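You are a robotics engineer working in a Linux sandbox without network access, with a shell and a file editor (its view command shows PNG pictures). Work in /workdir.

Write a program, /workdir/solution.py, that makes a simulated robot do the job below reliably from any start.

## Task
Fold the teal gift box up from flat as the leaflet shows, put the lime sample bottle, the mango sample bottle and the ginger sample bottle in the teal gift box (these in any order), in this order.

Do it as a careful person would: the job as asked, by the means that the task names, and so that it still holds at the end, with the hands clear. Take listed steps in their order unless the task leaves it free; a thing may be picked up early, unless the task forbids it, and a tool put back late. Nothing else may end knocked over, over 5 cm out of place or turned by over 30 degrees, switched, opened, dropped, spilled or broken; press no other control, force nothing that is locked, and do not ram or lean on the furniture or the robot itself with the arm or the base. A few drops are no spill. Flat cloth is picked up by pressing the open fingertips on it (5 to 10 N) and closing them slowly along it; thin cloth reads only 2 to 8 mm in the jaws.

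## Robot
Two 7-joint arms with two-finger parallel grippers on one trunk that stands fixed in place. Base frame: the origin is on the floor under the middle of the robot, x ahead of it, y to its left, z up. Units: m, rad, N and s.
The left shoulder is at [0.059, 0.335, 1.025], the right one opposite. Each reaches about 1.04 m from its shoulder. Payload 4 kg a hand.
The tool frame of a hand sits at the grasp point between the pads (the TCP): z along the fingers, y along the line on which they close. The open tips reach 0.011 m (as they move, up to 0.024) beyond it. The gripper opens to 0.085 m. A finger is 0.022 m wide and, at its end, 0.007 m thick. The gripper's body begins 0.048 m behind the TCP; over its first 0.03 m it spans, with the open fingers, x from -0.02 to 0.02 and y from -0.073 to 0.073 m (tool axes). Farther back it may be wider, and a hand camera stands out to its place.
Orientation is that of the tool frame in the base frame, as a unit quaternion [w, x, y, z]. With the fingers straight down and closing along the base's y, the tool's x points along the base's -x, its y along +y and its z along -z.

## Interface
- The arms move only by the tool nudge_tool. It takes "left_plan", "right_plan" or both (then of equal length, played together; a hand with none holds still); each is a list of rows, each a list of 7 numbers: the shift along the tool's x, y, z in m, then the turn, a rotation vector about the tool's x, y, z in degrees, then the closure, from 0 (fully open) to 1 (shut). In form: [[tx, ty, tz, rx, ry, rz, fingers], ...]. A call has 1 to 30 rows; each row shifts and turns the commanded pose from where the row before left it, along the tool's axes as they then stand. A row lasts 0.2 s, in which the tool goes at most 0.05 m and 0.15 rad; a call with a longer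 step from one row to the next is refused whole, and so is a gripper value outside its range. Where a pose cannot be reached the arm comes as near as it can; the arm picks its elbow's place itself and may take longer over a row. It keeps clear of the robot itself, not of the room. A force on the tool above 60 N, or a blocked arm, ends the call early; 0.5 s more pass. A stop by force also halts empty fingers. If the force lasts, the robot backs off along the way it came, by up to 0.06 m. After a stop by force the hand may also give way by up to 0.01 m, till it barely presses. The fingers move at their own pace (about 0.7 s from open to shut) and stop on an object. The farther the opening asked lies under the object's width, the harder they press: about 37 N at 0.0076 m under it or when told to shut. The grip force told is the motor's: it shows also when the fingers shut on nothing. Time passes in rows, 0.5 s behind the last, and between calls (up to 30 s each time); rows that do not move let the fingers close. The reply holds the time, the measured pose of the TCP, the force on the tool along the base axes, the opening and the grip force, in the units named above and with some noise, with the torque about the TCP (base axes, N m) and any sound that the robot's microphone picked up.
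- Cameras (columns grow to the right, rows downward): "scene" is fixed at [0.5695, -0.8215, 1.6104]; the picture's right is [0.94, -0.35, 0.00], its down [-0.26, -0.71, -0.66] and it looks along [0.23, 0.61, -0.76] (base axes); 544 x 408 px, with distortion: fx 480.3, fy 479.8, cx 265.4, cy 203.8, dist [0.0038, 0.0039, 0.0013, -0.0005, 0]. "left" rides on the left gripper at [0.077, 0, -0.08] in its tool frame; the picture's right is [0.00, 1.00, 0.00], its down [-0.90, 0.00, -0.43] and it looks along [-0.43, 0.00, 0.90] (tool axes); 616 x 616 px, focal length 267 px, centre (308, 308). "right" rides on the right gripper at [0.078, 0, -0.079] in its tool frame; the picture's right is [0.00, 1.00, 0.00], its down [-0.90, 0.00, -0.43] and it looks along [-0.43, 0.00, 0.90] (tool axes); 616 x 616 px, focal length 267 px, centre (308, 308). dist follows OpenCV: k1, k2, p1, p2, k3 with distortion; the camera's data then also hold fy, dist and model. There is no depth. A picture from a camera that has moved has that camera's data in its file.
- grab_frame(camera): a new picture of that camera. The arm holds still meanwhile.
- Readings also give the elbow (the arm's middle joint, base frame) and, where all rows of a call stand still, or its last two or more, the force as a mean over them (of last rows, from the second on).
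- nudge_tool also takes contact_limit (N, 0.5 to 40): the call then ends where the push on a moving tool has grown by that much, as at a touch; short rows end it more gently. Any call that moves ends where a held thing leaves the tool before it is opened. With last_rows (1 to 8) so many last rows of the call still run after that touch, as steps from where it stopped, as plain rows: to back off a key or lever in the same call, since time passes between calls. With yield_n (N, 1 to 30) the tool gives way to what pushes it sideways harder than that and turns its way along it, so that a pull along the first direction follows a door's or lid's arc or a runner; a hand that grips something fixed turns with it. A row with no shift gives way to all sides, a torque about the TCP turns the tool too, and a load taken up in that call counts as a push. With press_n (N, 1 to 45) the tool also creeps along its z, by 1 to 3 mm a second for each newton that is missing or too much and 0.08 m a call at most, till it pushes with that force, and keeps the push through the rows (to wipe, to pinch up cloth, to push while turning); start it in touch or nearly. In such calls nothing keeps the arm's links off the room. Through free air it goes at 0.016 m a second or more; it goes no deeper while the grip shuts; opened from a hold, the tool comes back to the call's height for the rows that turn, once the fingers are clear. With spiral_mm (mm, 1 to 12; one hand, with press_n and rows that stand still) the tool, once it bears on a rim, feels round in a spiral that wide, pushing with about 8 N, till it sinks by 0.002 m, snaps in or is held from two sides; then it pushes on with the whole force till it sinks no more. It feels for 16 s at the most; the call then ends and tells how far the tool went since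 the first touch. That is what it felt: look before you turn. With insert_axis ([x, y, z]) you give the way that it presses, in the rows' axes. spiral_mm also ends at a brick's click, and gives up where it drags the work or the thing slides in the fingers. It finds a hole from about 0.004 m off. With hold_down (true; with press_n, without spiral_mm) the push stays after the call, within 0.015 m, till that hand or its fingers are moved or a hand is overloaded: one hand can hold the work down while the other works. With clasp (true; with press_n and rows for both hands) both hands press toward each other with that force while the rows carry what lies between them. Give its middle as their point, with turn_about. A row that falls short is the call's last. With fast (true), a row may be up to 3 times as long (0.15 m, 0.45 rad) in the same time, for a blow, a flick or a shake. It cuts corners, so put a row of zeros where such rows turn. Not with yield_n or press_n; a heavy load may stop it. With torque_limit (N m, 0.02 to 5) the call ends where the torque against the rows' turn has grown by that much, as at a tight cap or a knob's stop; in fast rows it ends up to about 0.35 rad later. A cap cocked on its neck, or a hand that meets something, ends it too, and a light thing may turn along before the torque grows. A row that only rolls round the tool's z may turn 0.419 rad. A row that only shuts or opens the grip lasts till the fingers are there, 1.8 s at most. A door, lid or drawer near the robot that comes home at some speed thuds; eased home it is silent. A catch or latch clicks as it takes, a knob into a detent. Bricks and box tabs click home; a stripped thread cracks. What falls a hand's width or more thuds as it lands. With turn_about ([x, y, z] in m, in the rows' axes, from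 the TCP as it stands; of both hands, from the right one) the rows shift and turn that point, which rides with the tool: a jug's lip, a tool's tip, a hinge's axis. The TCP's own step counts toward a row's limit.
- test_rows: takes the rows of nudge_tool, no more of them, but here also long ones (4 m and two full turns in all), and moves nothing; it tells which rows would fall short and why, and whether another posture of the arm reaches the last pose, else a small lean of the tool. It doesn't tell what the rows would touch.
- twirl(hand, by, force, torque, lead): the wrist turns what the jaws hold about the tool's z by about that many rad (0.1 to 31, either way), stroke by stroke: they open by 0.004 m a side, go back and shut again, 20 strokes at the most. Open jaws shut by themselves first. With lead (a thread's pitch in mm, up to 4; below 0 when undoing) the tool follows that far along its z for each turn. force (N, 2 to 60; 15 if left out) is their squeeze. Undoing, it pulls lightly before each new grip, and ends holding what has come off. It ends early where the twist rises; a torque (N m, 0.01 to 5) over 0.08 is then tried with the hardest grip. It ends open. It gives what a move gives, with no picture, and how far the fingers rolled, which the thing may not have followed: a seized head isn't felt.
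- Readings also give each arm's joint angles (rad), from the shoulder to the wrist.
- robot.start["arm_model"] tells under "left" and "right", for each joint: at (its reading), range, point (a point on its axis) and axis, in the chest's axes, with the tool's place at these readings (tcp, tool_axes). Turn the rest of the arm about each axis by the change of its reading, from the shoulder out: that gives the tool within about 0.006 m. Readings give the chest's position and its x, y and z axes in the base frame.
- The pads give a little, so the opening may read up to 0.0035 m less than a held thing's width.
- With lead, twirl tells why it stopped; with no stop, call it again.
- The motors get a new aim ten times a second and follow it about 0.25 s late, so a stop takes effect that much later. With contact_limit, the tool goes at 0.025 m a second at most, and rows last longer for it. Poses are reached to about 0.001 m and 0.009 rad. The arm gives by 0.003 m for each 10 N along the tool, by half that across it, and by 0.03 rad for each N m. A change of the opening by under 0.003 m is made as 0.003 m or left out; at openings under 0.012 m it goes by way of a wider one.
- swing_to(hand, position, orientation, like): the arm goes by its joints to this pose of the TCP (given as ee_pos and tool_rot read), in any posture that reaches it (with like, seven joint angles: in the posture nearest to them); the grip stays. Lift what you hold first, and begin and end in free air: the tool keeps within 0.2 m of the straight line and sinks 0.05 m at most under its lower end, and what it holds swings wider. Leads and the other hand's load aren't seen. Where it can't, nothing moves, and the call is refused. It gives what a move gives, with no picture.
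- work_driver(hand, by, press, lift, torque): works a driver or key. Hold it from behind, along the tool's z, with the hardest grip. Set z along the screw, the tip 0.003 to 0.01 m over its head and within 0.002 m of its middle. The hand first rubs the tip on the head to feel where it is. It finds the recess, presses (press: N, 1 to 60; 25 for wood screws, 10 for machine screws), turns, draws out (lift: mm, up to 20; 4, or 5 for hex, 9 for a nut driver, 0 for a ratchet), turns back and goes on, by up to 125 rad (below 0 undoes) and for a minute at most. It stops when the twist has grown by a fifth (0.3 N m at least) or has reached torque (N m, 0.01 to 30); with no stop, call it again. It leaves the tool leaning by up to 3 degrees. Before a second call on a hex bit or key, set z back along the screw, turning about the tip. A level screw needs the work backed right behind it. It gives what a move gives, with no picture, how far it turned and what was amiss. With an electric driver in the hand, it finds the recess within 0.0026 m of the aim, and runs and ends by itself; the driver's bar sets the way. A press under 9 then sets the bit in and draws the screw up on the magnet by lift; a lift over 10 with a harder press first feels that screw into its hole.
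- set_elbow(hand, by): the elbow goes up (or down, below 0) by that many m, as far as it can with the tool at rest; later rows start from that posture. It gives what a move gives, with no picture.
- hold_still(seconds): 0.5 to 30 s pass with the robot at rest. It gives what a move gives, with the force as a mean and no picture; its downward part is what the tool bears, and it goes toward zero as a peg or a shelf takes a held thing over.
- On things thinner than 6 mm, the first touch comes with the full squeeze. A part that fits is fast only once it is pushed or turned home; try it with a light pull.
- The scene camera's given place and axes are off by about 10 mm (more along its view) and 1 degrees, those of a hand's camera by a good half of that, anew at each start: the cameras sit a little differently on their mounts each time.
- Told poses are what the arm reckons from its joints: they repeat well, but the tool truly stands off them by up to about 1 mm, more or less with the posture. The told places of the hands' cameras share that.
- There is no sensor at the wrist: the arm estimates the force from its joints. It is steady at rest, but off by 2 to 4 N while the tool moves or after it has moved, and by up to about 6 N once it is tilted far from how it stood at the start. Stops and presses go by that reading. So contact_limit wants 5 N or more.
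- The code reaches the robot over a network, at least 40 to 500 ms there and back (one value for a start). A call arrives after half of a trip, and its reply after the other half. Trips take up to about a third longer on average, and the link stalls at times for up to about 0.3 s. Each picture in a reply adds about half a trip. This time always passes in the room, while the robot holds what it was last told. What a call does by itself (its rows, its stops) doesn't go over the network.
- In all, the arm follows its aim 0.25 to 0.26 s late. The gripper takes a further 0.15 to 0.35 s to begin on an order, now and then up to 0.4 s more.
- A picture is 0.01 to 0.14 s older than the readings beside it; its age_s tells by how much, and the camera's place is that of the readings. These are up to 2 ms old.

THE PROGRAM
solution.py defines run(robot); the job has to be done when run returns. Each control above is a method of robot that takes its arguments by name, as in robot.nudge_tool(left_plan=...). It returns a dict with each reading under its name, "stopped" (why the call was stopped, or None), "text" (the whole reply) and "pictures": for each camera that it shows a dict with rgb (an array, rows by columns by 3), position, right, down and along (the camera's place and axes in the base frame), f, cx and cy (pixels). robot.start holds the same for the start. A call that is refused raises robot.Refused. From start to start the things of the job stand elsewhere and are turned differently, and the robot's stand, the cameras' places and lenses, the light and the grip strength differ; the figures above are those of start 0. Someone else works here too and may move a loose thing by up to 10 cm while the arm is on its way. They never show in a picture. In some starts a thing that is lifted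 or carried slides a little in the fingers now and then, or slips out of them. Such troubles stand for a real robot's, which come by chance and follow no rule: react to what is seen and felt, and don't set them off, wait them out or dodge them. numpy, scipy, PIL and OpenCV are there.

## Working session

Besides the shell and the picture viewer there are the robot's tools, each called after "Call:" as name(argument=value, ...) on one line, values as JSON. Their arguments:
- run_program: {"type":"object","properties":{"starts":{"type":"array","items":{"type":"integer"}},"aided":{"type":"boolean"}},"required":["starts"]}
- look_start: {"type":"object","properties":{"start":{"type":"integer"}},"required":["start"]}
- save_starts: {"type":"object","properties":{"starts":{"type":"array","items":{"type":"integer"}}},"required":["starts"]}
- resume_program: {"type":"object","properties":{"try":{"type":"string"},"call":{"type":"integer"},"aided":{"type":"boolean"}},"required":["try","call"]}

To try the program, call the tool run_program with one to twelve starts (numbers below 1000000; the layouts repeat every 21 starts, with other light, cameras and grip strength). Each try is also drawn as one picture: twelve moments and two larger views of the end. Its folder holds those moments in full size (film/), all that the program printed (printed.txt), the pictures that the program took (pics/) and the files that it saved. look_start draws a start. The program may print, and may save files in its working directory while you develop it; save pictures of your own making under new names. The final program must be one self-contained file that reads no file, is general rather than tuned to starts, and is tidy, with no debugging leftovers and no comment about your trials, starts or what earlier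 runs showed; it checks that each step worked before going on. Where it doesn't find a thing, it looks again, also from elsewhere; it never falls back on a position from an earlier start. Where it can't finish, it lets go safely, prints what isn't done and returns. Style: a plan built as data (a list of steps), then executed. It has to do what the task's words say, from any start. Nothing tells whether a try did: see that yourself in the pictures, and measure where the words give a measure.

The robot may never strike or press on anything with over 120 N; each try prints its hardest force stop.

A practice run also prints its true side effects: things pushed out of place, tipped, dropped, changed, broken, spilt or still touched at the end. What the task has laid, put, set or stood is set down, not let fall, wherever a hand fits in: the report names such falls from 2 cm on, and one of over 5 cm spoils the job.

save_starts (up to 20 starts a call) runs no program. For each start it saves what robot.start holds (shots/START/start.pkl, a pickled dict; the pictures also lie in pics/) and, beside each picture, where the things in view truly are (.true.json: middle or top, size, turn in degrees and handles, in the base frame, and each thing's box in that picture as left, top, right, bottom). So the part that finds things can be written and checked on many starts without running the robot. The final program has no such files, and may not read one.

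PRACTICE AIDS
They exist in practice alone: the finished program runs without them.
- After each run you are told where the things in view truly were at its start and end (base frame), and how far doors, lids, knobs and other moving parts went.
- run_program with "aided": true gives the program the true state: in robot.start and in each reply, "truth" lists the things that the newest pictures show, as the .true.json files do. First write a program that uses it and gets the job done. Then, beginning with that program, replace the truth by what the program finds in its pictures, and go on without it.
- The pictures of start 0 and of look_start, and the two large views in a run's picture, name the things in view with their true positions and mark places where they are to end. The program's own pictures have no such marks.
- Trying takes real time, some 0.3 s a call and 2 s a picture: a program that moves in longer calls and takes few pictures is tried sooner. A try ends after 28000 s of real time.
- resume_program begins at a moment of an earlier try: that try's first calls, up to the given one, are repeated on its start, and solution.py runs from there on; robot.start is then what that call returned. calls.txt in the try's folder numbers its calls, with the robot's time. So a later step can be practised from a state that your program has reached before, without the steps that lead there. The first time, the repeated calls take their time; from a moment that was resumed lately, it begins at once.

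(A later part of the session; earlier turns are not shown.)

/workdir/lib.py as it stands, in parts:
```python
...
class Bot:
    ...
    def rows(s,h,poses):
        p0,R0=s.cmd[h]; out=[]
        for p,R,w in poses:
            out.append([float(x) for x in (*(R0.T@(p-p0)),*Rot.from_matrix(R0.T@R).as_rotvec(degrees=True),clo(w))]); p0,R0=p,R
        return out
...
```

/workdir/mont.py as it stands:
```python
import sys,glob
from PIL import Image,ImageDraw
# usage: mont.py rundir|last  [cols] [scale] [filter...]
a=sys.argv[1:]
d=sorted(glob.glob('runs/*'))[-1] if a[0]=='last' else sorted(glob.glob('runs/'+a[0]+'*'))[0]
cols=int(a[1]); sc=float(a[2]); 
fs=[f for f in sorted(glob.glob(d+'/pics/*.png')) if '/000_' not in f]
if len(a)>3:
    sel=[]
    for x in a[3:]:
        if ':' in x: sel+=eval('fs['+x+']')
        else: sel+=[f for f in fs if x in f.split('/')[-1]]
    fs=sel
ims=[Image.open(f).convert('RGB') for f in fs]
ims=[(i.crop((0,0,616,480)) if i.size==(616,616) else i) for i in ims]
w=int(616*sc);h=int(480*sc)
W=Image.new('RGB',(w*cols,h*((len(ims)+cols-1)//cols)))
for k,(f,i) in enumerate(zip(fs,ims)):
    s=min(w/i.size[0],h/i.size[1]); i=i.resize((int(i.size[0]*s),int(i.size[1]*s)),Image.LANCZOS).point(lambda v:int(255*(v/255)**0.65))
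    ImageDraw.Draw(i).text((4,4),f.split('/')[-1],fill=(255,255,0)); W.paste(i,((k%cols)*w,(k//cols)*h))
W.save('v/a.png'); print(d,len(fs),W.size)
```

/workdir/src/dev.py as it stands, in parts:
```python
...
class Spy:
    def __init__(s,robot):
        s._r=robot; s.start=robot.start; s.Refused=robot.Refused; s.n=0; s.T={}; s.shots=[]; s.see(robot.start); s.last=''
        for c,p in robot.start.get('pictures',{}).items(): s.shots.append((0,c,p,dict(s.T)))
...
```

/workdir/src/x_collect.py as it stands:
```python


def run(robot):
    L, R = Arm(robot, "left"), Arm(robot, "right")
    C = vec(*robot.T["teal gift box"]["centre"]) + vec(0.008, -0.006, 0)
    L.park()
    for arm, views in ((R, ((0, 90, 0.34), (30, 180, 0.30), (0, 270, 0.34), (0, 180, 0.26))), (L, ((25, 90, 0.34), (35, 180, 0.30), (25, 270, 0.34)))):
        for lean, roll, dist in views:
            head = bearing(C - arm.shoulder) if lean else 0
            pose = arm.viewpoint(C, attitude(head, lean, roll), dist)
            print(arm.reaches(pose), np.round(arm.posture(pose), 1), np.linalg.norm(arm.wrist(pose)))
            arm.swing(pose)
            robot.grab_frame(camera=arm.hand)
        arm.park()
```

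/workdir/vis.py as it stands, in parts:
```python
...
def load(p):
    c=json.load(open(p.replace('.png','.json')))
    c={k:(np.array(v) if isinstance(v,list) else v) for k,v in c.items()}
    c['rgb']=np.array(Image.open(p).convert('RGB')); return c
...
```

Call:
run_program(starts=[5,13,3,8], aided=true)

```text
start 5: the program crashed; ended at 8 s after 1 calls; force stops 0; side effects: none; picture: runs/021_start5/film.png
truly, at the start (base frame, m): teal gift box middle [0.675, -0.215, 0.723], turned -90.0 degrees; lime sample bottle middle [0.87, -0.119, 0.768], turned -158.0 degrees; teal gift box inside top [0.679, -0.215, 0.725], turned -90.0 degrees; mango sample bottle middle [0.825, 0.01, 0.768], turned -64.0 degrees; ginger sample bottle middle [0.727, -0.469, 0.768], turned 63.0 degrees; teal gift box left front ear middle [0.591, -0.078, 0.723], turned to 0.0 degrees (shut 90.0, open 0.0); teal gift box right front ear middle [0.591, -0.352, 0.723], turned to 0.0 degrees (shut 90.0, open 0.0); teal gift box left inner wall middle [0.675, -0.023, 0.723], turned to 0.0 degrees (shut 90.0, open 0.0); teal gift box left wall top middle [0.675, -0.05, 0.723], turned to 0.0 degrees (shut 90.0, open 0.0); teal gift box left outer wall middle [0.675, -0.077, 0.723], turned to 0.0 degrees (shut 90.0, open 0.0); teal gift box right inner wall middle [0.675, -0.407, 0.723], turned to 0.0 degrees (shut 90.0, open 0.0); teal gift box right wall top middle [0.675, -0.38, 0.723], turned to 0.0 degrees (shut 90.0, open 0.0); teal gift box right outer wall middle [0.675, -0.353, 0.723], turned to 0.0 degrees (shut 90.0, open 0.0); teal gift box front wall middle [0.589, -0.215, 0.723], turned to 0.0 degrees (shut 90.0, open 0.0); teal gift box left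 back ear middle [0.759, -0.078, 0.723], turned to 0.0 degrees (shut 90.0, open 0.0); teal gift box right back ear middle [0.759, -0.352, 0.723], turned to 0.0 degrees (shut 90.0, open 0.0)
truly, at the end (base frame, m): teal gift box middle [0.675, -0.215, 0.723], turned -90.0 degrees; lime sample bottle middle [0.87, -0.119, 0.768], turned -158.0 degrees; teal gift box inside top [0.679, -0.215, 0.725], turned -90.0 degrees; mango sample bottle middle [0.825, 0.01, 0.768], turned -64.0 degrees; ginger sample bottle middle [0.727, -0.469, 0.768], turned 63.0 degrees; teal gift box right front ear middle [0.591, -0.352, 0.723], turned to 0.0 degrees (shut 90.0, open 0.0); teal gift box right inner wall middle [0.675, -0.407, 0.723], turned to 0.0 degrees (shut 90.0, open 0.0); teal gift box right wall top middle [0.675, -0.38, 0.723], turned to 0.0 degrees (shut 90.0, open 0.0); teal gift box right outer wall middle [0.675, -0.353, 0.723], turned to 0.0 degrees (shut 90.0, open 0.0); teal gift box front wall middle [0.589, -0.215, 0.723], turned to 0.0 degrees (shut 90.0, open 0.0); teal gift box right back ear middle [0.759, -0.352, 0.723], turned to 0.0 degrees (shut 90.0, open 0.0)
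truly, parts that move: teal gift box left front ear turns from 90 (shut) to 0 (open) degrees: 0 at the start, 0 to 0 on the way, 0 at the end; teal gift box right front ear turns from 90 (shut) to 0 (open) degrees: 0 at the start, 0 to 0 on the way, 0 at the end; teal gift box left inner wall turns from 90 (shut) to 0 (open) degrees: 0 at the start, 0 to 0 on the way, 0 at the end; teal gift box left wall top turns from 90 (shut) to 0 (open) degrees: 0 at the start, 0 to 0 on the way, 0 at the end; teal gift box left outer wall turns from 90 (shut) to 0 (open) degrees: 0 at the start, 0 to 0 on the way, 0 at the end; teal gift box right inner wall turns from 90 (shut) to 0 (open) degrees: 0 at the start, 0 to 0 on the way, 0 at the end; teal gift box right wall top turns from 90 (shut) to 0 (open) degrees: 0 at the start, 0 to 0 on the way, 0 at the end; teal gift box right outer wall turns from 90 (shut) to 0 (open) degrees: 0 at the start, 0 to 0 on the way, 0 at the end
Traceback (most recent call last):
  File "solution.py", line 248, in run
    try: _run(spy)
         ~~~~^^^^^
  File "solution.py", line 182, in run
    L.park()
    ~~~~~~^^
  File "solution.py", line 172, in park
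    self.swing(Pose(self.shoulder + vec(0.38, -0.02 * self.side, -0.03), attitude(0), 0.0))
    ~~~~~~~~~~^^^^^^^^^^^^^^^^^^^^^^^^^^^^^^^^^^^^^^^^^^^^^^^^^^^^^^^^^^^^^^^^^^^^^^^^^^^^^
  File "solution.py", line 135, in swing
    self.take(self.robot.swing_to(hand=self.hand, position=pose.p.tolist(), orientation=[w, x, y, z],
              ~~~~~~~~~~~~~~~~~~~^^^^^^^^^^^^^^^^^^^^^^^^^^^^^^^^^^^^^^^^^^^^^^^^^^^^^^^^^^^^^^^^^^^^
  File "solution.py", line 242, in g
    _F.write(f"[{s.n}] {r['time_s']:.0f} {who[0]} {name[:2]} {h[0].upper()}({p[0]*1e3:.0f},{p[1]*1e3:.0f},{p[2]*1e3:.0f}) F({','.join(f'{x:.0f}' for x in r[h+'_force'])}) w{r[h+'_gripper_width']*1e3:.1f}"+(f" q({' '.join(f'{x:.1f}' for x in r[h+'_joint angles'])})" if name=='swing_to' else '')+f" {ex[:200]} | {s.tr()}\n"); _F.flush()
                                                                                                                                                                                                                                                                                                                        ~~~~^^
  File "solution.py", line 219, in tr
    if s.seen.get(k,k+'=0')!=x: out.append(x)
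       ^^^^^^^^^^
AttributeError: 'function' object has no attribute 'get'

start 13: the program crashed; ended at 8 s after 1 calls; force stops 0; side effects: none; picture: runs/021_start13/film.png
truly, at the start (base frame, m): teal gift box middle [0.678, -0.122, 0.723], turned -90.0 degrees; lime sample bottle middle [0.731, 0.123, 0.768], turned -89.0 degrees; teal gift box inside top [0.682, -0.122, 0.725], turned -90.0 degrees; mango sample bottle middle [0.721, 0.268, 0.768], turned -150.0 degrees; ginger sample bottle middle [0.852, -0.251, 0.768], turned 80.0 degrees; teal gift box right front ear middle [0.595, -0.259, 0.723], turned to 0.0 degrees (shut 90.0, open 0.0); teal gift box right wall top middle [0.68, -0.287, 0.723], turned to 0.0 degrees (shut 90.0, open 0.0); teal gift box right outer wall middle [0.68, -0.259, 0.723], turned to 0.0 degrees (shut 90.0, open 0.0); teal gift box right inner wall middle [0.68, -0.314, 0.723], turned to 0.0 degrees (shut 90.0, open 0.0); teal gift box front wall middle [0.593, -0.123, 0.723], turned to 0.0 degrees (shut 90.0, open 0.0); teal gift box right back ear middle [0.764, -0.258, 0.723], turned to 0.0 degrees (shut 90.0, open 0.0); bamboo board middle [0.733, -0.121, 0.722], turned -90.0 degrees; teal gift box back wall middle [0.764, -0.121, 0.723], turned to 0.0 degrees (shut 90.0, open 0.0); teal gift box left front ear middle [0.593, 0.014, 0.723], turned to 0.0 degrees (shut 90.0, open 0.0); teal gift box left outer wall middle [0.677, 0.016, 0.723], turned to 0.0 degrees (shut 90.0, open 0.0); teal gift box left wall top middle [0.677, 0.043, 0.723], turned to 0.0 degrees (shut 90.0, open 0.0)
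truly, at the end (base frame, m): teal gift box middle [0.678, -0.122, 0.723], turned -90.0 degrees; lime sample bottle middle [0.731, 0.123, 0.768], turned -89.0 degrees; teal gift box inside top [0.682, -0.122, 0.725], turned -90.0 degrees; mango sample bottle middle [0.721, 0.268, 0.768], turned -150.0 degrees; ginger sample bottle middle [0.852, -0.251, 0.768], turned 80.0 degrees; teal gift box right front ear middle [0.595, -0.259, 0.723], turned to 0.0 degrees (shut 90.0, open 0.0); teal gift box right wall top middle [0.68, -0.287, 0.723], turned to 0.0 degrees (shut 90.0, open 0.0); teal gift box right outer wall middle [0.68, -0.259, 0.723], turned to 0.0 degrees (shut 90.0, open 0.0); teal gift box right inner wall middle [0.68, -0.314, 0.723], turned to 0.0 degrees (shut 90.0, open 0.0); teal gift box front wall middle [0.593, -0.123, 0.723], turned to 0.0 degrees (shut 90.0, open 0.0); teal gift box right back ear middle [0.764, -0.258, 0.723], turned to 0.0 degrees (shut 90.0, open 0.0); bamboo board middle [0.733, -0.121, 0.722], turned -90.0 degrees; teal gift box back wall middle [0.764, -0.121, 0.723], turned to 0.0 degrees (shut 90.0, open 0.0); teal gift box left front ear middle [0.593, 0.014, 0.723], turned to 0.0 degrees (shut 90.0, open 0.0); teal gift box left outer wall middle [0.677, 0.016, 0.723], turned to 0.0 degrees (shut 90.0, open 0.0); teal gift box left wall top middle [0.677, 0.043, 0.723], turned to 0.0 degrees (shut 90.0, open 0.0)
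truly, parts that move: teal gift box right front ear turns from 90 (shut) to 0 (open) degrees: 0 at the start, 0 to 0 on the way, 0 at the end; teal gift box right wall top turns from 90 (shut) to 0 (open) degrees: 0 at the start, 0 to 0 on the way, 0 at the end; teal gift box right outer wall turns from 90 (shut) to 0 (open) degrees: 0 at the start, 0 to 0 on the way, 0 at the end; teal gift box right inner wall turns from 90 (shut) to 0 (open) degrees: 0 at the start, 0 to 0 on the way, 0 at the end; teal gift box front wall turns from 90 (shut) to 0 (open) degrees: 0 at the start, 0 to 0 on the way, 0 at the end; teal gift box right back ear turns from 90 (shut) to 0 (open) degrees: 0 at the start, 0 to 0 on the way, 0 at the end; teal gift box back wall turns from 90 (shut) to 0 (open) degrees: 0 at the start, 0 to 0 on the way, 0 at the end; teal gift box left front ear turns from 90 (shut) to 0 (open) degrees: 0 at the start, 0 to 0 on the way, 0 at the end
Traceback (most recent call last):
  File "solution.py", line 248, in run
    try: _run(spy)
         ~~~~^^^^^
  File "solution.py", line 182, in run
    L.park()
    ~~~~~~^^
  File "solution.py", line 172, in park
    self.swing(Pose(self.shoulder + vec(0.38, -0.02 * self.side, -0.03), attitude(0), 0.0))
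    ~~~~~~~~~~^^^^^^^^^^^^^^^^^^^^^^^^^^^^^^^^^^^^^^^^^^^^^^^^^^^^^^^^^^^^^^^^^^^^^^^^^^^^^
  File "solution.py", line 135, in swing
    self.take(self.robot.swing_to(hand=self.hand, position=pose.p.tolist(), orientation=[w, x, y, z],
              ~~~~~~~~~~~~~~~~~~~^^^^^^^^^^^^^^^^^^^^^^^^^^^^^^^^^^^^^^^^^^^^^^^^^^^^^^^^^^^^^^^^^^^^
  File "solution.py", line 242, in g
    _F.write(f"[{s.n}] {r['time_s']:.0f} {who[0]} {name[:2]} {h[0].upper()}({p[0]*1e3:.0f},{p[1]*1e3:.0f},{p[2]*1e3:.0f}) F({','.join(f'{x:.0f}' for x in r[h+'_force'])}) w{r[h+'_gripper_width']*1e3:.1f}"+(f" q({' '.join(f'{x:.1f}' for x in r[h+'_joint angles'])})" if name=='swing_to' else '')+f" {ex[:200]} | {s.tr()}\n"); _F.flush()
                                                                                                                                                                                                                                                                                                                        ~~~~^^
  File "solution.py", line 219, in tr
    if s.seen.get(k,k+'=0')!=x: out.append(x)
       ^^^^^^^^^^
AttributeError: 'function' object has no attribute 'get'

start 3: the program crashed; ended at 9 s after 1 calls; force stops 0; side effects: none; picture: runs/021_start3/film.png
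truly, at the start (base frame, m): teal gift box middle [0.678, -0.05, 0.723], turned -90.0 degrees; lime sample bottle middle [0.655, 0.287, 0.768], turned -9.0 degrees; teal gift box inside top [0.682, -0.05, 0.725], turned -90.0 degrees; mango sample bottle middle [0.824, 0.232, 0.768], turned 136.0 degrees; ginger sample bottle middle [0.875, -0.075, 0.768], turned 170.0 degrees; teal gift box right front ear middle [0.593, -0.186, 0.723], turned to 0.0 degrees (shut 90.0, open 0.0); teal gift box front wall middle [0.592, -0.05, 0.723], turned to 0.0 degrees (shut 90.0, open 0.0); teal gift box right outer wall middle [0.678, -0.187, 0.723], turned to 0.0 degrees (shut 90.0, open 0.0); teal gift box left inner wall middle [0.678, 0.142, 0.723], turned to 0.0 degrees (shut 90.0, open 0.0); teal gift box right wall top middle [0.678, -0.215, 0.723], turned to 0.0 degrees (shut 90.0, open 0.0); teal gift box left front ear middle [0.594, 0.087, 0.723], turned to 0.0 degrees (shut 90.0, open 0.0); teal gift box right inner wall middle [0.677, -0.241, 0.723], turned to 0.0 degrees (shut 90.0, open 0.0); teal gift box left wall top middle [0.678, 0.115, 0.723], turned to 0.0 degrees (shut 90.0, open 0.0); teal gift box left outer wall middle [0.678, 0.088, 0.723], turned to 0.0 degrees (shut 90.0, open 0.0); teal gift box right back ear middle [0.762, -0.187, 0.723], turned to 0.0 degrees (shut 90.0, open 0.0); bamboo board middle [0.733, -0.05, 0.722], turned -90.0 degrees
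truly, at the end (base frame, m): teal gift box middle [0.678, -0.05, 0.723], turned -90.0 degrees; lime sample bottle middle [0.655, 0.287, 0.768], turned -9.0 degrees; teal gift box inside top [0.682, -0.05, 0.725], turned -90.0 degrees; mango sample bottle middle [0.824, 0.232, 0.768], turned 136.0 degrees; ginger sample bottle middle [0.875, -0.075, 0.768], turned 170.0 degrees; teal gift box right front ear middle [0.593, -0.186, 0.723], turned to 0.0 degrees (shut 90.0, open 0.0); teal gift box front wall middle [0.592, -0.05, 0.723], turned to 0.0 degrees (shut 90.0, open 0.0); teal gift box right outer wall middle [0.678, -0.187, 0.723], turned to 0.0 degrees (shut 90.0, open 0.0); teal gift box right wall top middle [0.678, -0.215, 0.723], turned to 0.0 degrees (shut 90.0, open 0.0); teal gift box right inner wall middle [0.677, -0.241, 0.723], turned to 0.0 degrees (shut 90.0, open 0.0); teal gift box left front ear middle [0.594, 0.087, 0.723], turned to 0.0 degrees (shut 90.0, open 0.0); teal gift box right back ear middle [0.762, -0.187, 0.723], turned to 0.0 degrees (shut 90.0, open 0.0); bamboo board middle [0.733, -0.05, 0.722], turned -90.0 degrees; teal gift box left inner wall middle [0.678, 0.142, 0.723], turned to 0.0 degrees (shut 90.0, open 0.0); teal gift box back wall middle [0.763, -0.05, 0.723], turned to 0.0 degrees (shut 90.0, open 0.0); teal gift box left wall top middle [0.678, 0.115, 0.723], turned to 0.0 degrees (shut 90.0, open 0.0)
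truly, parts that move: teal gift box right front ear turns from 90 (shut) to 0 (open) degrees: 0 at the start, 0 to 0 on the way, 0 at the end; teal gift box front wall turns from 90 (shut) to 0 (open) degrees: 0 at the start, 0 to 0 on the way, 0 at the end; teal gift box right outer wall turns from 90 (shut) to 0 (open) degrees: 0 at the start, 0 to 0 on the way, 0 at the end; teal gift box left inner wall turns from 90 (shut) to 0 (open) degrees: 0 at the start, 0 to 0 on the way, 0 at the end; teal gift box right wall top turns from 90 (shut) to 0 (open) degrees: 0 at the start, 0 to 0 on the way, 0 at the end; teal gift box left front ear turns from 90 (shut) to 0 (open) degrees: 0 at the start, 0 to 0 on the way, 0 at the end; teal gift box right inner wall turns from 90 (shut) to 0 (open) degrees: 0 at the start, 0 to 0 on the way, 0 at the end; teal gift box left wall top turns from 90 (shut) to 0 (open) degrees: 0 at the start, 0 to 0 on the way, 0 at the end
Traceback (most recent call last):
  File "solution.py", line 248, in run
    try: _run(spy)
         ~~~~^^^^^
  File "solution.py", line 182, in run
    L.park()
    ~~~~~~^^
  File "solution.py", line 172, in park
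    self.swing(Pose(self.shoulder + vec(0.38, -0.02 * self.side, -0.03), attitude(0), 0.0))
    ~~~~~~~~~~^^^^^^^^^^^^^^^^^^^^^^^^^^^^^^^^^^^^^^^^^^^^^^^^^^^^^^^^^^^^^^^^^^^^^^^^^^^^^
  File "solution.py", line 135, in swing
    self.take(self.robot.swing_to(hand=self.hand, position=pose.p.tolist(), orientation=[w, x, y, z],
              ~~~~~~~~~~~~~~~~~~~^^^^^^^^^^^^^^^^^^^^^^^^^^^^^^^^^^^^^^^^^^^^^^^^^^^^^^^^^^^^^^^^^^^^
  File "solution.py", line 242, in g
    _F.write(f"[{s.n}] {r['time_s']:.0f} {who[0]} {name[:2]} {h[0].upper()}({p[0]*1e3:.0f},{p[1]*1e3:.0f},{p[2]*1e3:.0f}) F({','.join(f'{x:.0f}' for x in r[h+'_force'])}) w{r[h+'_gripper_width']*1e3:.1f}"+(f" q({' '.join(f'{x:.1f}' for x in r[h+'_joint angles'])})" if name=='swing_to' else '')+f" {ex[:200]} | {s.tr()}\n"); _F.flush()
                                                                                                                                                                                                                                                                                                                        ~~~~^^
  File "solution.py", line 219, in tr
    if s.seen.get(k,k+'=0')!=x: out.append(x)
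       ^^^^^^^^^^
AttributeError: 'function' object has no attribute 'get'

start 8: the program crashed; ended at 9 s after 1 calls; force stops 0; side effects: none; picture: runs/021_start8/film.png
truly, at the start (base frame, m): teal gift box middle [0.679, -0.114, 0.723], turned -89.0 degrees; lime sample bottle middle [0.649, 0.139, 0.768], turned 148.0 degrees; teal gift box inside top [0.683, -0.114, 0.725], turned -89.0 degrees; mango sample bottle middle [0.846, 0.19, 0.768], turned -154.0 degrees; ginger sample bottle middle [0.831, -0.114, 0.768], turned 77.0 degrees; teal gift box right front ear middle [0.596, -0.252, 0.723], turned to 0.0 degrees (shut 90.0, open 0.0); teal gift box front wall middle [0.594, -0.115, 0.723], turned to 0.0 degrees (shut 90.0, open 0.0); teal gift box right outer wall middle [0.681, -0.252, 0.723], turned to 0.0 degrees (shut 90.0, open 0.0); teal gift box right wall top middle [0.681, -0.279, 0.723], turned to 0.0 degrees (shut 90.0, open 0.0); teal gift box right inner wall middle [0.681, -0.306, 0.723], turned to 0.0 degrees (shut 90.0, open 0.0); teal gift box left front ear middle [0.594, 0.022, 0.723], turned to 0.0 degrees (shut 90.0, open 0.0); bamboo board middle [0.734, -0.114, 0.722], turned -89.0 degrees; teal gift box right back ear middle [0.765, -0.25, 0.723], turned to 0.0 degrees (shut 90.0, open 0.0); teal gift box left inner wall middle [0.677, 0.077, 0.723], turned to 0.0 degrees (shut 90.0, open 0.0); teal gift box back wall middle [0.765, -0.113, 0.723], turned to 0.0 degrees (shut 90.0, open 0.0); teal gift box left outer wall middle [0.678, 0.023, 0.723], turned to 0.0 degrees (shut 90.0, open 0.0)
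truly, at the end (base frame, m): teal gift box middle [0.679, -0.114, 0.723], turned -89.0 degrees; lime sample bottle middle [0.649, 0.139, 0.768], turned 148.0 degrees; teal gift box inside top [0.683, -0.114, 0.725], turned -89.0 degrees; mango sample bottle middle [0.846, 0.19, 0.768], turned -154.0 degrees; ginger sample bottle middle [0.831, -0.114, 0.768], turned 77.0 degrees; teal gift box right front ear middle [0.596, -0.252, 0.723], turned to 0.0 degrees (shut 90.0, open 0.0); teal gift box front wall middle [0.594, -0.115, 0.723], turned to 0.0 degrees (shut 90.0, open 0.0); teal gift box right outer wall middle [0.681, -0.252, 0.723], turned to 0.0 degrees (shut 90.0, open 0.0); teal gift box right wall top middle [0.681, -0.279, 0.723], turned to 0.0 degrees (shut 90.0, open 0.0); teal gift box right inner wall middle [0.681, -0.306, 0.723], turned to 0.0 degrees (shut 90.0, open 0.0); teal gift box left front ear middle [0.594, 0.022, 0.723], turned to 0.0 degrees (shut 90.0, open 0.0); bamboo board middle [0.734, -0.114, 0.722], turned -89.0 degrees; teal gift box right back ear middle [0.765, -0.25, 0.723], turned to 0.0 degrees (shut 90.0, open 0.0); teal gift box back wall middle [0.765, -0.113, 0.723], turned to 0.0 degrees (shut 90.0, open 0.0); teal gift box left outer wall middle [0.678, 0.023, 0.723], turned to 0.0 degrees (shut 90.0, open 0.0); teal gift box left wall top middle [0.678, 0.051, 0.723], turned to 0.0 degrees (shut 90.0, open 0.0)
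truly, parts that move: teal gift box right front ear turns from 90 (shut) to 0 (open) degrees: 0 at the start, 0 to 0 on the way, 0 at the end; teal gift box front wall turns from 90 (shut) to 0 (open) degrees: 0 at the start, 0 to 0 on the way, 0 at the end; teal gift box right outer wall turns from 90 (shut) to 0 (open) degrees: 0 at the start, 0 to 0 on the way, 0 at the end; teal gift box right wall top turns from 90 (shut) to 0 (open) degrees: 0 at the start, 0 to 0 on the way, 0 at the end; teal gift box right inner wall turns from 90 (shut) to 0 (open) degrees: 0 at the start, 0 to 0 on the way, 0 at the end; teal gift box left front ear turns from 90 (shut) to 0 (open) degrees: 0 at the start, 0 to 0 on the way, 0 at the end; teal gift box right back ear turns from 90 (shut) to 0 (open) degrees: 0 at the start, 0 to 0 on the way, 0 at the end; teal gift box left inner wall turns from 90 (shut) to 0 (open) degrees: 0 at the start, 0 to 0 on the way, 0 at the end
Traceback (most recent call last):
  File "solution.py", line 248, in run
    try: _run(spy)
         ~~~~^^^^^
  File "solution.py", line 182, in run
    L.park()
    ~~~~~~^^
  File "solution.py", line 172, in park
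    self.swing(Pose(self.shoulder + vec(0.38, -0.02 * self.side, -0.03), attitude(0), 0.0))
    ~~~~~~~~~~^^^^^^^^^^^^^^^^^^^^^^^^^^^^^^^^^^^^^^^^^^^^^^^^^^^^^^^^^^^^^^^^^^^^^^^^^^^^^
  File "solution.py", line 135, in swing
    self.take(self.robot.swing_to(hand=self.hand, position=pose.p.tolist(), orientation=[w, x, y, z],
              ~~~~~~~~~~~~~~~~~~~^^^^^^^^^^^^^^^^^^^^^^^^^^^^^^^^^^^^^^^^^^^^^^^^^^^^^^^^^^^^^^^^^^^^
  File "solution.py", line 242, in g
    _F.write(f"[{s.n}] {r['time_s']:.0f} {who[0]} {name[:2]} {h[0].upper()}({p[0]*1e3:.0f},{p[1]*1e3:.0f},{p[2]*1e3:.0f}) F({','.join(f'{x:.0f}' for x in r[h+'_force'])}) w{r[h+'_gripper_width']*1e3:.1f}"+(f" q({' '.join(f'{x:.1f}' for x in r[h+'_joint angles'])})" if name=='swing_to' else '')+f" {ex[:200]} | {s.tr()}\n"); _F.flush()
                                                                                                                                                                                                                                                                                                                        ~~~~^^
  File "solution.py", line 219, in tr
    if s.seen.get(k,k+'=0')!=x: out.append(x)
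       ^^^^^^^^^^
AttributeError: 'function' object has no attribute 'get'
```

```bash
cd /workdir && for d in $(ls -d runs/*|tail -4); do echo $d; cut -c1-200 $d/log.txt; done
```

```text
runs/021_start13
runs/021_start3
runs/021_start5
runs/021_start8
```

```bash
cd /workdir && sed -i "s/s._r=robot; s.start/s.seen={}; s._r=robot; s.start/; /if not hasattr(s,'seen')/d" src/dev.py && cat src/a_base.py src/b_arm.py src/x_collect.py src/dev.py > solution.py && cat > fake.py <<'E'
import pickle,json,glob,numpy as np,runpy,os,sys
from scipy.spatial.transform import Rotation as Rot
class Fake:
    class Refused(Exception): pass
    def __init__(s,n):
        s.start=pickle.load(open(f'/workdir/shots/{n}/start.pkl','rb'))
        T={}
        for f in glob.glob(f'/workdir/shots/{n}/pics/*.true.json'):
            for t in json.load(open(f))['things']: T[t['name']]=t
        s.start['truth']=list(T.values()); s.r=dict(s.start); s.r['text']=''
    def swing_to(s,hand,position,orientation,like):
        s.r=dict(s.r); s.r[hand+'_ee_pos']=position; s.r[hand+'_tool_rot']=orientation; s.r[hand+'_joint angles']=like; return s.r
    def nudge_tool(s,left_plan=None,right_plan=None,**o):
        h='left' if left_plan else 'right'; rows=left_plan or right_plan; assert 1<=len(rows)<=30
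        s.r=dict(s.r); p=np.array(s.r[h+'_ee_pos']); w,x,y,z=s.r[h+'_tool_rot']; R=Rot.from_quat([x,y,z,w])
        for r in rows:
            assert np.linalg.norm(r[:3])<=0.05 and np.linalg.norm(np.radians(r[3:6]))<=0.15 and 0<=r[6]<=1
            p=p+R.apply(r[:3]); R=R*Rot.from_rotvec(r[3:6],degrees=True)
        x,y,z,w=R.as_quat(); s.r[h+'_ee_pos']=list(p); s.r[h+'_tool_rot']=[w,x,y,z]; s.r[h+'_gripper_width']=0.085*(1-rows[-1][6]); return s.r
    def grab_frame(s,camera): return s.r
    def hold_still(s,seconds): return s.r
if __name__=='__main__':
    os.chdir('/tmp'); runpy.run_path('/workdir/solution.py')['run'](Fake(int(sys.argv[1])))
E
python3 fake.py 5; python3 fake.py 3
```

```text
True [ 0.2  0.9  0.   0.7  0.   1.6 -1.8] 0.6911592903076299
True [ 0.2  0.4  0.   2.2  0.   0.1 -0. ] 0.3582162578323623
True [0.1 0.8 0.  0.8 0.  1.5 1.4] 0.6793573911336885
True [ 0.2  0.8  0.   1.2  0.   1.2 -0.2] 0.6150674118417753
True [0.7 0.8 0.  1.1 0.  0.8 1.6] 0.6317653748210743
True [0.7 0.7 0.  1.6 0.  0.2 0. ] 0.5093241818755625
True [ 0.8  0.8  0.   1.1  0.   0.8 -1.6] 0.6317653748210742
False [ 0.5  1.2  0.   0.   0.   1.9 -2. ] 0.7493541603136262
True [ 0.4  0.5  0.   2.   0.   0.2 -0. ] 0.4094367657871457
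False [0.4 1.  0.  0.4 0.  1.7 1.2] 0.722346771408166
True [ 0.4  0.9  0.   0.9  0.   1.4 -0.4] 0.6706996569491921
True [0.5 0.6 0.  1.5 0.  0.7 1.6] 0.5447827082424889
True [0.6 0.5 0.  2.  0.  0.  0. ] 0.41835092312586286
True [ 0.6  0.6  0.   1.5  0.   0.7 -1.6] 0.5447827082424889
```

```bash
cd /workdir && sed -i 's/((0, 90, 0.34), (30, 180, 0.30), (0, 270, 0.34), (0, 180, 0.26))/((15, 90, 0.32), (30, 180, 0.30), (15, 270, 0.32), (0, 180, 0.26))/' src/x_collect.py && cat src/a_base.py src/b_arm.py src/x_collect.py src/dev.py > solution.py && python3 fake.py 3
```

```text
True [ 0.5  0.6  0.   1.3  0.   0.9 -1.6] 0.5904664521276725
True [ 0.4  0.5  0.   2.   0.   0.2 -0. ] 0.4094367657871457
True [0.4 0.6 0.  1.3 0.  0.9 1.6] 0.5904664521276723
True [ 0.4  0.9  0.   0.9  0.   1.4 -0.4] 0.6706996569491921
True [0.5 0.6 0.  1.5 0.  0.7 1.6] 0.5447827082424889
True [0.6 0.5 0.  2.  0.  0.  0. ] 0.41835092312586286
True [ 0.6  0.6  0.   1.5  0.   0.7 -1.6] 0.5447827082424889
```

Call:
run_program(starts=[5,13,3], aided=true)

```text
start 5: the program ran to its end; ended at 55 s after 17 calls; force stops 0; side effects: none; picture: runs/022_start5/film.png
truly, at the start (base frame, m): teal gift box middle [0.675, -0.215, 0.723], turned -90.0 degrees; lime sample bottle middle [0.87, -0.119, 0.768], turned -158.0 degrees; teal gift box inside top [0.679, -0.215, 0.725], turned -90.0 degrees; mango sample bottle middle [0.825, 0.01, 0.768], turned -64.0 degrees; ginger sample bottle middle [0.727, -0.469, 0.768], turned 63.0 degrees; teal gift box left front ear middle [0.591, -0.078, 0.723], turned to 0.0 degrees (shut 90.0, open 0.0); teal gift box right front ear middle [0.591, -0.352, 0.723], turned to 0.0 degrees (shut 90.0, open 0.0); teal gift box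 left inner wall middle [0.675, -0.023, 0.723], turned to 0.0 degrees (shut 90.0, open 0.0); teal gift box left wall top middle [0.675, -0.05, 0.723], turned to 0.0 degrees (shut 90.0, open 0.0); teal gift box left outer wall middle [0.675, -0.077, 0.723], turned to 0.0 degrees (shut 90.0, open 0.0); teal gift box right inner wall middle [0.675, -0.407, 0.723], turned to 0.0 degrees (shut 90.0, open 0.0); teal gift box right wall top middle [0.675, -0.38, 0.723], turned to 0.0 degrees (shut 90.0, open 0.0); teal gift box right outer wall middle [0.675, -0.353, 0.723], turned to 0.0 degrees (shut 90.0, open 0.0); teal gift box front wall middle [0.589, -0.215, 0.723], turned to 0.0 degrees (shut 90.0, open 0.0); teal gift box left back ear middle [0.759, -0.078, 0.723], turned to 0.0 degrees (shut 90.0, open 0.0); teal gift box right back ear middle [0.759, -0.352, 0.723], turned to 0.0 degrees (shut 90.0, open 0.0)
truly, at the end (base frame, m): teal gift box middle [0.675, -0.215, 0.723], turned -90.0 degrees; lime sample bottle middle [0.87, -0.119, 0.768], turned -158.0 degrees; teal gift box inside top [0.679, -0.215, 0.725], turned -90.0 degrees; mango sample bottle middle [0.825, 0.01, 0.768], turned -64.0 degrees; ginger sample bottle middle [0.727, -0.469, 0.768], turned 63.0 degrees; teal gift box right front ear middle [0.591, -0.352, 0.723], turned to 0.0 degrees (shut 90.0, open 0.0); teal gift box front wall middle [0.589, -0.215, 0.723], turned to 0.0 degrees (shut 90.0, open 0.0); teal gift box right outer wall middle [0.675, -0.353, 0.723], turned to 0.0 degrees (shut 90.0, open 0.0); teal gift box right wall top middle [0.675, -0.38, 0.723], turned to 0.0 degrees (shut 90.0, open 0.0); teal gift box right inner wall middle [0.675, -0.407, 0.723], turned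 to 0.0 degrees (shut 90.0, open 0.0); teal gift box left front ear middle [0.591, -0.078, 0.723], turned to 0.0 degrees (shut 90.0, open 0.0); bamboo board middle [0.73, -0.215, 0.722], turned -90.0 degrees; teal gift box right back ear middle [0.759, -0.352, 0.723], turned to 0.0 degrees (shut 90.0, open 0.0); teal gift box left outer wall middle [0.675, -0.077, 0.723], turned to 0.0 degrees (shut 90.0, open 0.0); teal gift box back wall middle [0.761, -0.215, 0.723], turned to 0.0 degrees (shut 90.0, open 0.0); teal gift box left wall top middle [0.675, -0.05, 0.723], turned to 0.0 degrees (shut 90.0, open 0.0)
truly, parts that move: teal gift box left front ear turns from 90 (shut) to 0 (open) degrees: 0 at the start, 0 to 0 on the way, 0 at the end; teal gift box right front ear turns from 90 (shut) to 0 (open) degrees: 0 at the start, 0 to 0 on the way, 0 at the end; teal gift box left inner wall turns from 90 (shut) to 0 (open) degrees: 0 at the start, 0 to 0 on the way, 0 at the end; teal gift box left wall top turns from 90 (shut) to 0 (open) degrees: 0 at the start, 0 to 0 on the way, 0 at the end; teal gift box left outer wall turns from 90 (shut) to 0 (open) degrees: 0 at the start, 0 to 0 on the way, 0 at the end; teal gift box right inner wall turns from 90 (shut) to 0 (open) degrees: 0 at the start, 0 to 0 on the way, 0 at the end; teal gift box right wall top turns from 90 (shut) to 0 (open) degrees: 0 at the start, 0 to 0 on the way, 0 at the end; teal gift box right outer wall turns from 90 (shut) to 0 (open) degrees: 0 at the start, 0 to 0 on the way, 0 at the end
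True [ 0.3  0.5  0.   1.5  0.   0.9 -1.6] 0.5404802376654512
True [ 0.2  0.4  0.   2.2  0.   0.1 -0. ] 0.3582162578323623
True [0.1 0.5 0.  1.5 0.  0.9 1.6] 0.5404802376654511
True [ 0.2  0.8  0.   1.2  0.   1.2 -0.2] 0.6150674118417753
True [0.7 0.8 0.  1.1 0.  0.8 1.6] 0.6317653748210743
True [0.7 0.7 0.  1.6 0.  0.2 0. ] 0.5093241818755625
True [ 0.8  0.8  0.   1.1  0.   0.8 -1.6] 0.6317653748210742

start 13: the program ran to its end; ended at 70 s after 17 calls; force stops 0; side effects: none; picture: runs/022_start13/film.png
truly, at the start (base frame, m): teal gift box middle [0.678, -0.122, 0.723], turned -90.0 degrees; lime sample bottle middle [0.731, 0.123, 0.768], turned -89.0 degrees; teal gift box inside top [0.682, -0.122, 0.725], turned -90.0 degrees; mango sample bottle middle [0.721, 0.268, 0.768], turned -150.0 degrees; ginger sample bottle middle [0.852, -0.251, 0.768], turned 80.0 degrees; teal gift box right front ear middle [0.595, -0.259, 0.723], turned to 0.0 degrees (shut 90.0, open 0.0); teal gift box right wall top middle [0.68, -0.287, 0.723], turned to 0.0 degrees (shut 90.0, open 0.0); teal gift box right outer wall middle [0.68, -0.259, 0.723], turned to 0.0 degrees (shut 90.0, open 0.0); teal gift box right inner wall middle [0.68, -0.314, 0.723], turned to 0.0 degrees (shut 90.0, open 0.0); teal gift box front wall middle [0.593, -0.123, 0.723], turned to 0.0 degrees (shut 90.0, open 0.0); teal gift box right back ear middle [0.764, -0.258, 0.723], turned to 0.0 degrees (shut 90.0, open 0.0); bamboo board middle [0.733, -0.121, 0.722], turned -90.0 degrees; teal gift box back wall middle [0.764, -0.121, 0.723], turned to 0.0 degrees (shut 90.0, open 0.0); teal gift box left front ear middle [0.593, 0.014, 0.723], turned to 0.0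 degrees (shut 90.0, open 0.0); teal gift box left outer wall middle [0.677, 0.016, 0.723], turned to 0.0 degrees (shut 90.0, open 0.0); teal gift box left wall top middle [0.677, 0.043, 0.723], turned to 0.0 degrees (shut 90.0, open 0.0)
truly, at the end (base frame, m): teal gift box middle [0.678, -0.122, 0.723], turned -90.0 degrees; teal gift box inside top [0.682, -0.122, 0.725], turned -90.0 degrees; mango sample bottle middle [0.721, 0.268, 0.768], turned -150.0 degrees; ginger sample bottle middle [0.852, -0.251, 0.768], turned 80.0 degrees; teal gift box right front ear middle [0.595, -0.259, 0.723], turned to 0.0 degrees (shut 90.0, open 0.0); teal gift box right inner wall middle [0.68, -0.314, 0.723], turned to 0.0 degrees (shut 90.0, open 0.0); teal gift box right wall top middle [0.68, -0.287, 0.723], turned to 0.0 degrees (shut 90.0, open 0.0); teal gift box front wall middle [0.593, -0.123, 0.723], turned to 0.0 degrees (shut 90.0, open 0.0); teal gift box right outer wall middle [0.68, -0.259, 0.723], turned to 0.0 degrees (shut 90.0, open 0.0); teal gift box right back ear middle [0.764, -0.258, 0.723], turned to 0.0 degrees (shut 90.0, open 0.0); teal gift box left front ear middle [0.593, 0.014, 0.723], turned to 0.0 degrees (shut 90.0, open 0.0); teal gift box left inner wall middle [0.677, 0.07, 0.723], turned to 0.0 degrees (shut 90.0, open 0.0)
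truly, parts that move: teal gift box right front ear turns from 90 (shut) to 0 (open) degrees: 0 at the start, 0 to 0 on the way, 0 at the end; teal gift box right wall top turns from 90 (shut) to 0 (open) degrees: 0 at the start, 0 to 0 on the way, 0 at the end; teal gift box right outer wall turns from 90 (shut) to 0 (open) degrees: 0 at the start, 0 to 0 on the way, 0 at the end; teal gift box right inner wall turns from 90 (shut) to 0 (open) degrees: 0 at the start, 0 to 0 on the way, 0 at the end; teal gift box front wall turns from 90 (shut) to 0 (open) degrees: 0 at the start, 0 to 0 on the way, 0 at the end; teal gift box right back ear turns from 90 (shut) to 0 (open) degrees: 0 at the start, 0 to 0 on the way, 0 at the end; teal gift box back wall turns from 90 (shut) to 0 (open) degrees: 0 at the start, 0 to 0 on the way, 0 at the end; teal gift box left front ear turns from 90 (shut) to 0 (open) degrees: 0 at the start, 0 to 0 on the way, 0 at the end
True [ 0.4  0.6  0.   1.4  0.   0.9 -1.6] 0.5685566606174783
True [ 0.3  0.4  0.   2.1  0.   0.1 -0. ] 0.38697560080759724
True [0.2 0.6 0.  1.4 0.  0.9 1.6] 0.5685566606174782
True [ 0.3  0.9  0.   1.   0.   1.3 -0.3] 0.6461030026073171
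True [0.6 0.6 0.  1.3 0.  0.7 1.6] 0.5821493960360519
True [0.6 0.6 0.  1.8 0.  0.1 0. ] 0.4575592992662899
True [ 0.7  0.6  0.   1.3  0.   0.7 -1.6] 0.5821493960360519

start 3: the program ran to its end; ended at 67 s after 17 calls; force stops 0; side effects: none; picture: runs/022_start3/film.png
truly, at the start (base frame, m): teal gift box middle [0.678, -0.05, 0.723], turned -90.0 degrees; lime sample bottle middle [0.655, 0.287, 0.768], turned -9.0 degrees; teal gift box inside top [0.682, -0.05, 0.725], turned -90.0 degrees; mango sample bottle middle [0.824, 0.232, 0.768], turned 136.0 degrees; ginger sample bottle middle [0.875, -0.075, 0.768], turned 170.0 degrees; teal gift box right front ear middle [0.593, -0.186, 0.723], turned to 0.0 degrees (shut 90.0, open 0.0); teal gift box front wall middle [0.592, -0.05, 0.723], turned to 0.0 degrees (shut 90.0, open 0.0); teal gift box right outer wall middle [0.678, -0.187, 0.723], turned to 0.0 degrees (shut 90.0, open 0.0); teal gift box left inner wall middle [0.678, 0.142, 0.723], turned to 0.0 degrees (shut 90.0, open 0.0); teal gift box right wall top middle [0.678, -0.215, 0.723], turned to 0.0 degrees (shut 90.0, open 0.0); teal gift box left front ear middle [0.594, 0.087, 0.723], turned to 0.0 degrees (shut 90.0, open 0.0); teal gift box right inner wall middle [0.677, -0.241, 0.723], turned to 0.0 degrees (shut 90.0, open 0.0); teal gift box left wall top middle [0.678, 0.115, 0.723], turned to 0.0 degrees (shut 90.0, open 0.0); teal gift box left outer wall middle [0.678, 0.088, 0.723], turned to 0.0 degrees (shut 90.0, open 0.0); teal gift box right back ear middle [0.762, -0.187, 0.723], turned to 0.0 degrees (shut 90.0, open 0.0); bamboo board middle [0.733, -0.05, 0.722], turned -90.0 degrees
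truly, at the end (base frame, m): teal gift box middle [0.678, -0.05, 0.723], turned -90.0 degrees; lime sample bottle middle [0.655, 0.287, 0.768], turned -9.0 degrees; teal gift box inside top [0.682, -0.05, 0.725], turned -90.0 degrees; mango sample bottle middle [0.824, 0.232, 0.768], turned 136.0 degrees; ginger sample bottle middle [0.875, -0.075, 0.768], turned 170.0 degrees; teal gift box right front ear middle [0.593, -0.186, 0.723], turned to 0.0 degrees (shut 90.0, open 0.0); teal gift box right inner wall middle [0.677, -0.241, 0.723], turned to 0.0 degrees (shut 90.0, open 0.0); teal gift box right wall top middle [0.678, -0.215, 0.723], turned to 0.0 degrees (shut 90.0, open 0.0); teal gift box right outer wall middle [0.678, -0.187, 0.723], turned to 0.0 degrees (shut 90.0, open 0.0); teal gift box left front ear middle [0.594, 0.087, 0.723], turned to 0.0 degrees (shut 90.0, open 0.0); teal gift box left inner wall middle [0.678, 0.142, 0.723], turned to 0.0 degrees (shut 90.0, open 0.0); teal gift box front wall middle [0.592, -0.05, 0.723], turned to 0.0 degrees (shut 90.0, open 0.0); teal gift box left wall top middle [0.678, 0.115, 0.723], turned to 0.0 degrees (shut 90.0, open 0.0); teal gift box left outer wall middle [0.678, 0.088, 0.723], turned to 0.0 degrees (shut 90.0, open 0.0); teal gift box right back ear middle [0.762, -0.187, 0.723], turned to 0.0 degrees (shut 90.0, open 0.0)
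truly, parts that move: teal gift box right front ear turns from 90 (shut) to 0 (open) degrees: 0 at the start, 0 to 0 on the way, 0 at the end; teal gift box front wall turns from 90 (shut) to 0 (open) degrees: 0 at the start, 0 to 0 on the way, 0 at the end; teal gift box right outer wall turns from 90 (shut) to 0 (open) degrees: 0 at the start, 0 to 0 on the way, 0 at the end; teal gift box left inner wall turns from 90 (shut) to 0 (open) degrees: 0 at the start, 0 to 0 on the way, 0 at the end; teal gift box right wall top turns from 90 (shut) to 0 (open) degrees: 0 at the start, 0 to 0 on the way, 0 at the end; teal gift box left front ear turns from 90 (shut) to 0 (open) degrees: 0 at the start, 0 to 0 on the way, 0 at the end; teal gift box right inner wall turns from 90 (shut) to 0 (open) degrees: 0 at the start, 0 to 0 on the way, 0 at the end; teal gift box left wall top turns from 90 (shut) to 0 (open) degrees: 0 at the start, 0 to 0 on the way, 0 at the end
True [ 0.5  0.6  0.   1.3  0.   0.9 -1.6] 0.5904664521276725
True [ 0.4  0.5  0.   2.   0.   0.2 -0. ] 0.4094367657871457
True [0.4 0.6 0.  1.3 0.  0.9 1.6] 0.5904664521276723
True [ 0.4  0.9  0.   0.9  0.   1.4 -0.4] 0.6706996569491921
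True [0.5 0.6 0.  1.5 0.  0.7 1.6] 0.5447827082424889
True [0.6 0.5 0.  2.  0.  0.  0. ] 0.41835092312586286
True [ 0.6  0.6  0.   1.5  0.   0.7 -1.6] 0.5447827082424889
```

```bash
cd /workdir && for d in $(ls -d runs/*|tail -3); do echo $d; grep -v '>>' $d/log.txt | cut -c1-140; done; python3 mont.py last 4 0.75
```

```text
runs/022_start13
[1] 8 park:172 sw L(438,314,995) F(-0,0,-0) w85.3 q(0.0 0.2 -0.0 1.8 0.0 1.1 -0.0)  | (678,-122,723,y0,t0) l(731,123,768,t0) m(721,268,768,t
[2] 21 run:188 sw R(616,-112,953) F(-1,1,-1) w85.3 q(0.4 0.6 0.0 1.4 -0.0 0.9 -1.6)  | 
[3] pic right run:189 | 
[4] 27 run:188 sw R(549,-172,892) F(1,0,-0) w85.3 q(0.3 0.4 -0.0 2.1 0.1 0.1 -0.0)  | 
[5] pic right run:189 | 
[6] 33 run:188 sw R(639,-184,953) F(1,-1,0) w85.3 q(0.2 0.6 -0.0 1.4 -0.0 0.9 1.7)  | 
[7] pic right run:189 | 
[8] 41 run:188 sw R(640,-128,901) F(0,0,0) w85.3 q(0.3 0.8 0.0 1.0 -0.0 1.3 -0.3)  | 
[9] pic right run:189 | 
[10] 44 park:172 sw R(438,-315,995) F(-1,2,-0) w85.3 q(0.1 0.2 0.0 1.8 -0.0 1.1 -0.0)  | 
[11] 50 run:188 sw L(620,-35,956) F(0,-0,-0) w85.3 q(0.6 0.6 -0.0 1.3 -0.0 0.7 1.7)  | 
[12] pic left run:189 | 
[13] 57 run:188 sw L(559,-34,878) F(-0,-2,0) w85.3 q(0.6 0.6 0.0 1.8 -0.1 0.1 0.1)  | 
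[14] pic left run:189 | 
[15] 64 run:188 sw L(577,-92,957) F(-0,0,1) w85.3 q(0.7 0.6 0.0 1.4 0.0 0.7 -1.6)  | 
[16] pic left run:189 | 
[17] 70 park:172 sw L(438,315,995) F(-0,-0,1) w85.3 q(0.0 0.2 -0.0 1.8 0.0 1.1 -0.1)  | 
runs/022_start3
[1] 9 park:172 sw L(438,314,995) F(0,-2,-2) w85.2 q(0.0 0.2 -0.0 1.8 0.0 1.1 -0.0)  | (678,-50,723,y0,t0) l(655,287,768,t0) m(824,232,768,t0
[2] 21 run:188 sw R(614,-46,953) F(-1,-0,-1) w85.2 q(0.5 0.6 0.0 1.3 -0.0 0.9 -1.6)  | 
[3] pic right run:189 | 
[4] 27 run:188 sw R(555,-114,892) F(-1,-2,-1) w85.2 q(0.4 0.5 -0.0 2.0 0.1 0.2 -0.0)  | 
[5] pic right run:189 | 
[6] 33 run:188 sw R(646,-116,952) F(-1,-1,-0) w85.2 q(0.3 0.6 -0.0 1.3 0.0 0.9 1.6)  | 
[7] pic right run:189 | 
[8] 40 run:188 sw R(641,-56,901) F(-0,-1,-0) w85.2 q(0.5 0.9 0.0 0.9 -0.0 1.3 -0.4)  | 
[9] pic right run:189 | 
[10] 44 park:172 sw R(440,-316,996) F(-0,-1,-0) w85.2 q(0.1 0.2 0.0 1.8 -0.0 1.1 -0.0)  | 
[11] 49 run:188 sw L(612,32,956) F(-1,-0,1) w85.2 q(0.4 0.6 -0.1 1.5 -0.0 0.6 1.6)  | 
[12] pic left run:189 | 
[13] 55 run:188 sw L(552,27,878) F(0,-0,2) w85.2 q(0.5 0.5 -0.0 2.0 -0.1 0.0 0.1)  | 
[14] pic left run:189 | 
[15] 61 run:188 sw L(574,-29,956) F(-0,0,-0) w85.2 q(0.6 0.5 0.0 1.5 0.0 0.7 -1.6)  | 
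[16] pic left run:189 | 
[17] 67 park:172 sw L(437,314,995) F(-1,-1,-0) w85.2 q(0.0 0.2 -0.0 1.8 0.0 1.1 -0.0)  | 
runs/022_start5
[1] 8 park:172 sw L(442,315,995) F(-0,1,0) w85.1 q(0.1 0.2 0.0 1.8 -0.0 1.1 -0.0)  | (675,-215,723,y0,t0) l(870,-119,768,t0) m(825,10,768,t0
[2] 12 run:188 sw R(616,-195,953) F(0,-1,-1) w85.1 q(0.3 0.5 0.0 1.5 -0.0 0.9 -1.6)  | 
[3] pic right run:189 | 
[4] 17 run:188 sw R(542,-247,892) F(-1,1,-2) w85.1 q(0.1 0.4 -0.0 2.2 0.1 0.1 -0.1)  | 
[5] pic right run:189 | 
[6] 23 run:188 sw R(629,-270,953) F(-0,-0,-0) w85.1 q(0.1 0.5 -0.0 1.5 -0.0 0.9 1.7)  | 
[7] pic right run:189 | 
[8] 30 run:188 sw R(638,-221,901) F(1,-0,1) w85.1 q(0.2 0.8 -0.0 1.2 0.0 1.2 -0.2)  | 
[9] pic right run:189 | 
[10] 32 park:172 sw R(442,-314,995) F(0,0,0) w85.1 q(0.0 0.2 -0.0 1.8 0.0 1.1 -0.0)  | 
[11] 38 run:188 sw L(626,-122,956) F(-1,1,1) w85.1 q(0.6 0.8 -0.0 1.1 -0.0 0.8 1.6)  | 
[12] pic left run:189 | 
[13] 44 run:188 sw L(565,-115,878) F(0,0,1) w85.1 q(0.7 0.7 -0.0 1.6 -0.0 0.2 0.0)  | 
[14] pic left run:189 | 
[15] 49 run:188 sw L(578,-175,956) F(-0,-0,0) w85.1 q(0.8 0.8 0.0 1.1 -0.0 0.8 -1.6)  | 
[16] pic left run:189 | 
[17] 55 park:172 sw L(442,316,995) F(1,-1,-0) w85.1 q(0.0 0.2 -0.0 1.8 0.0 1.1 -0.0)  | 
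runs/022_start5 7 (1848, 720)
```

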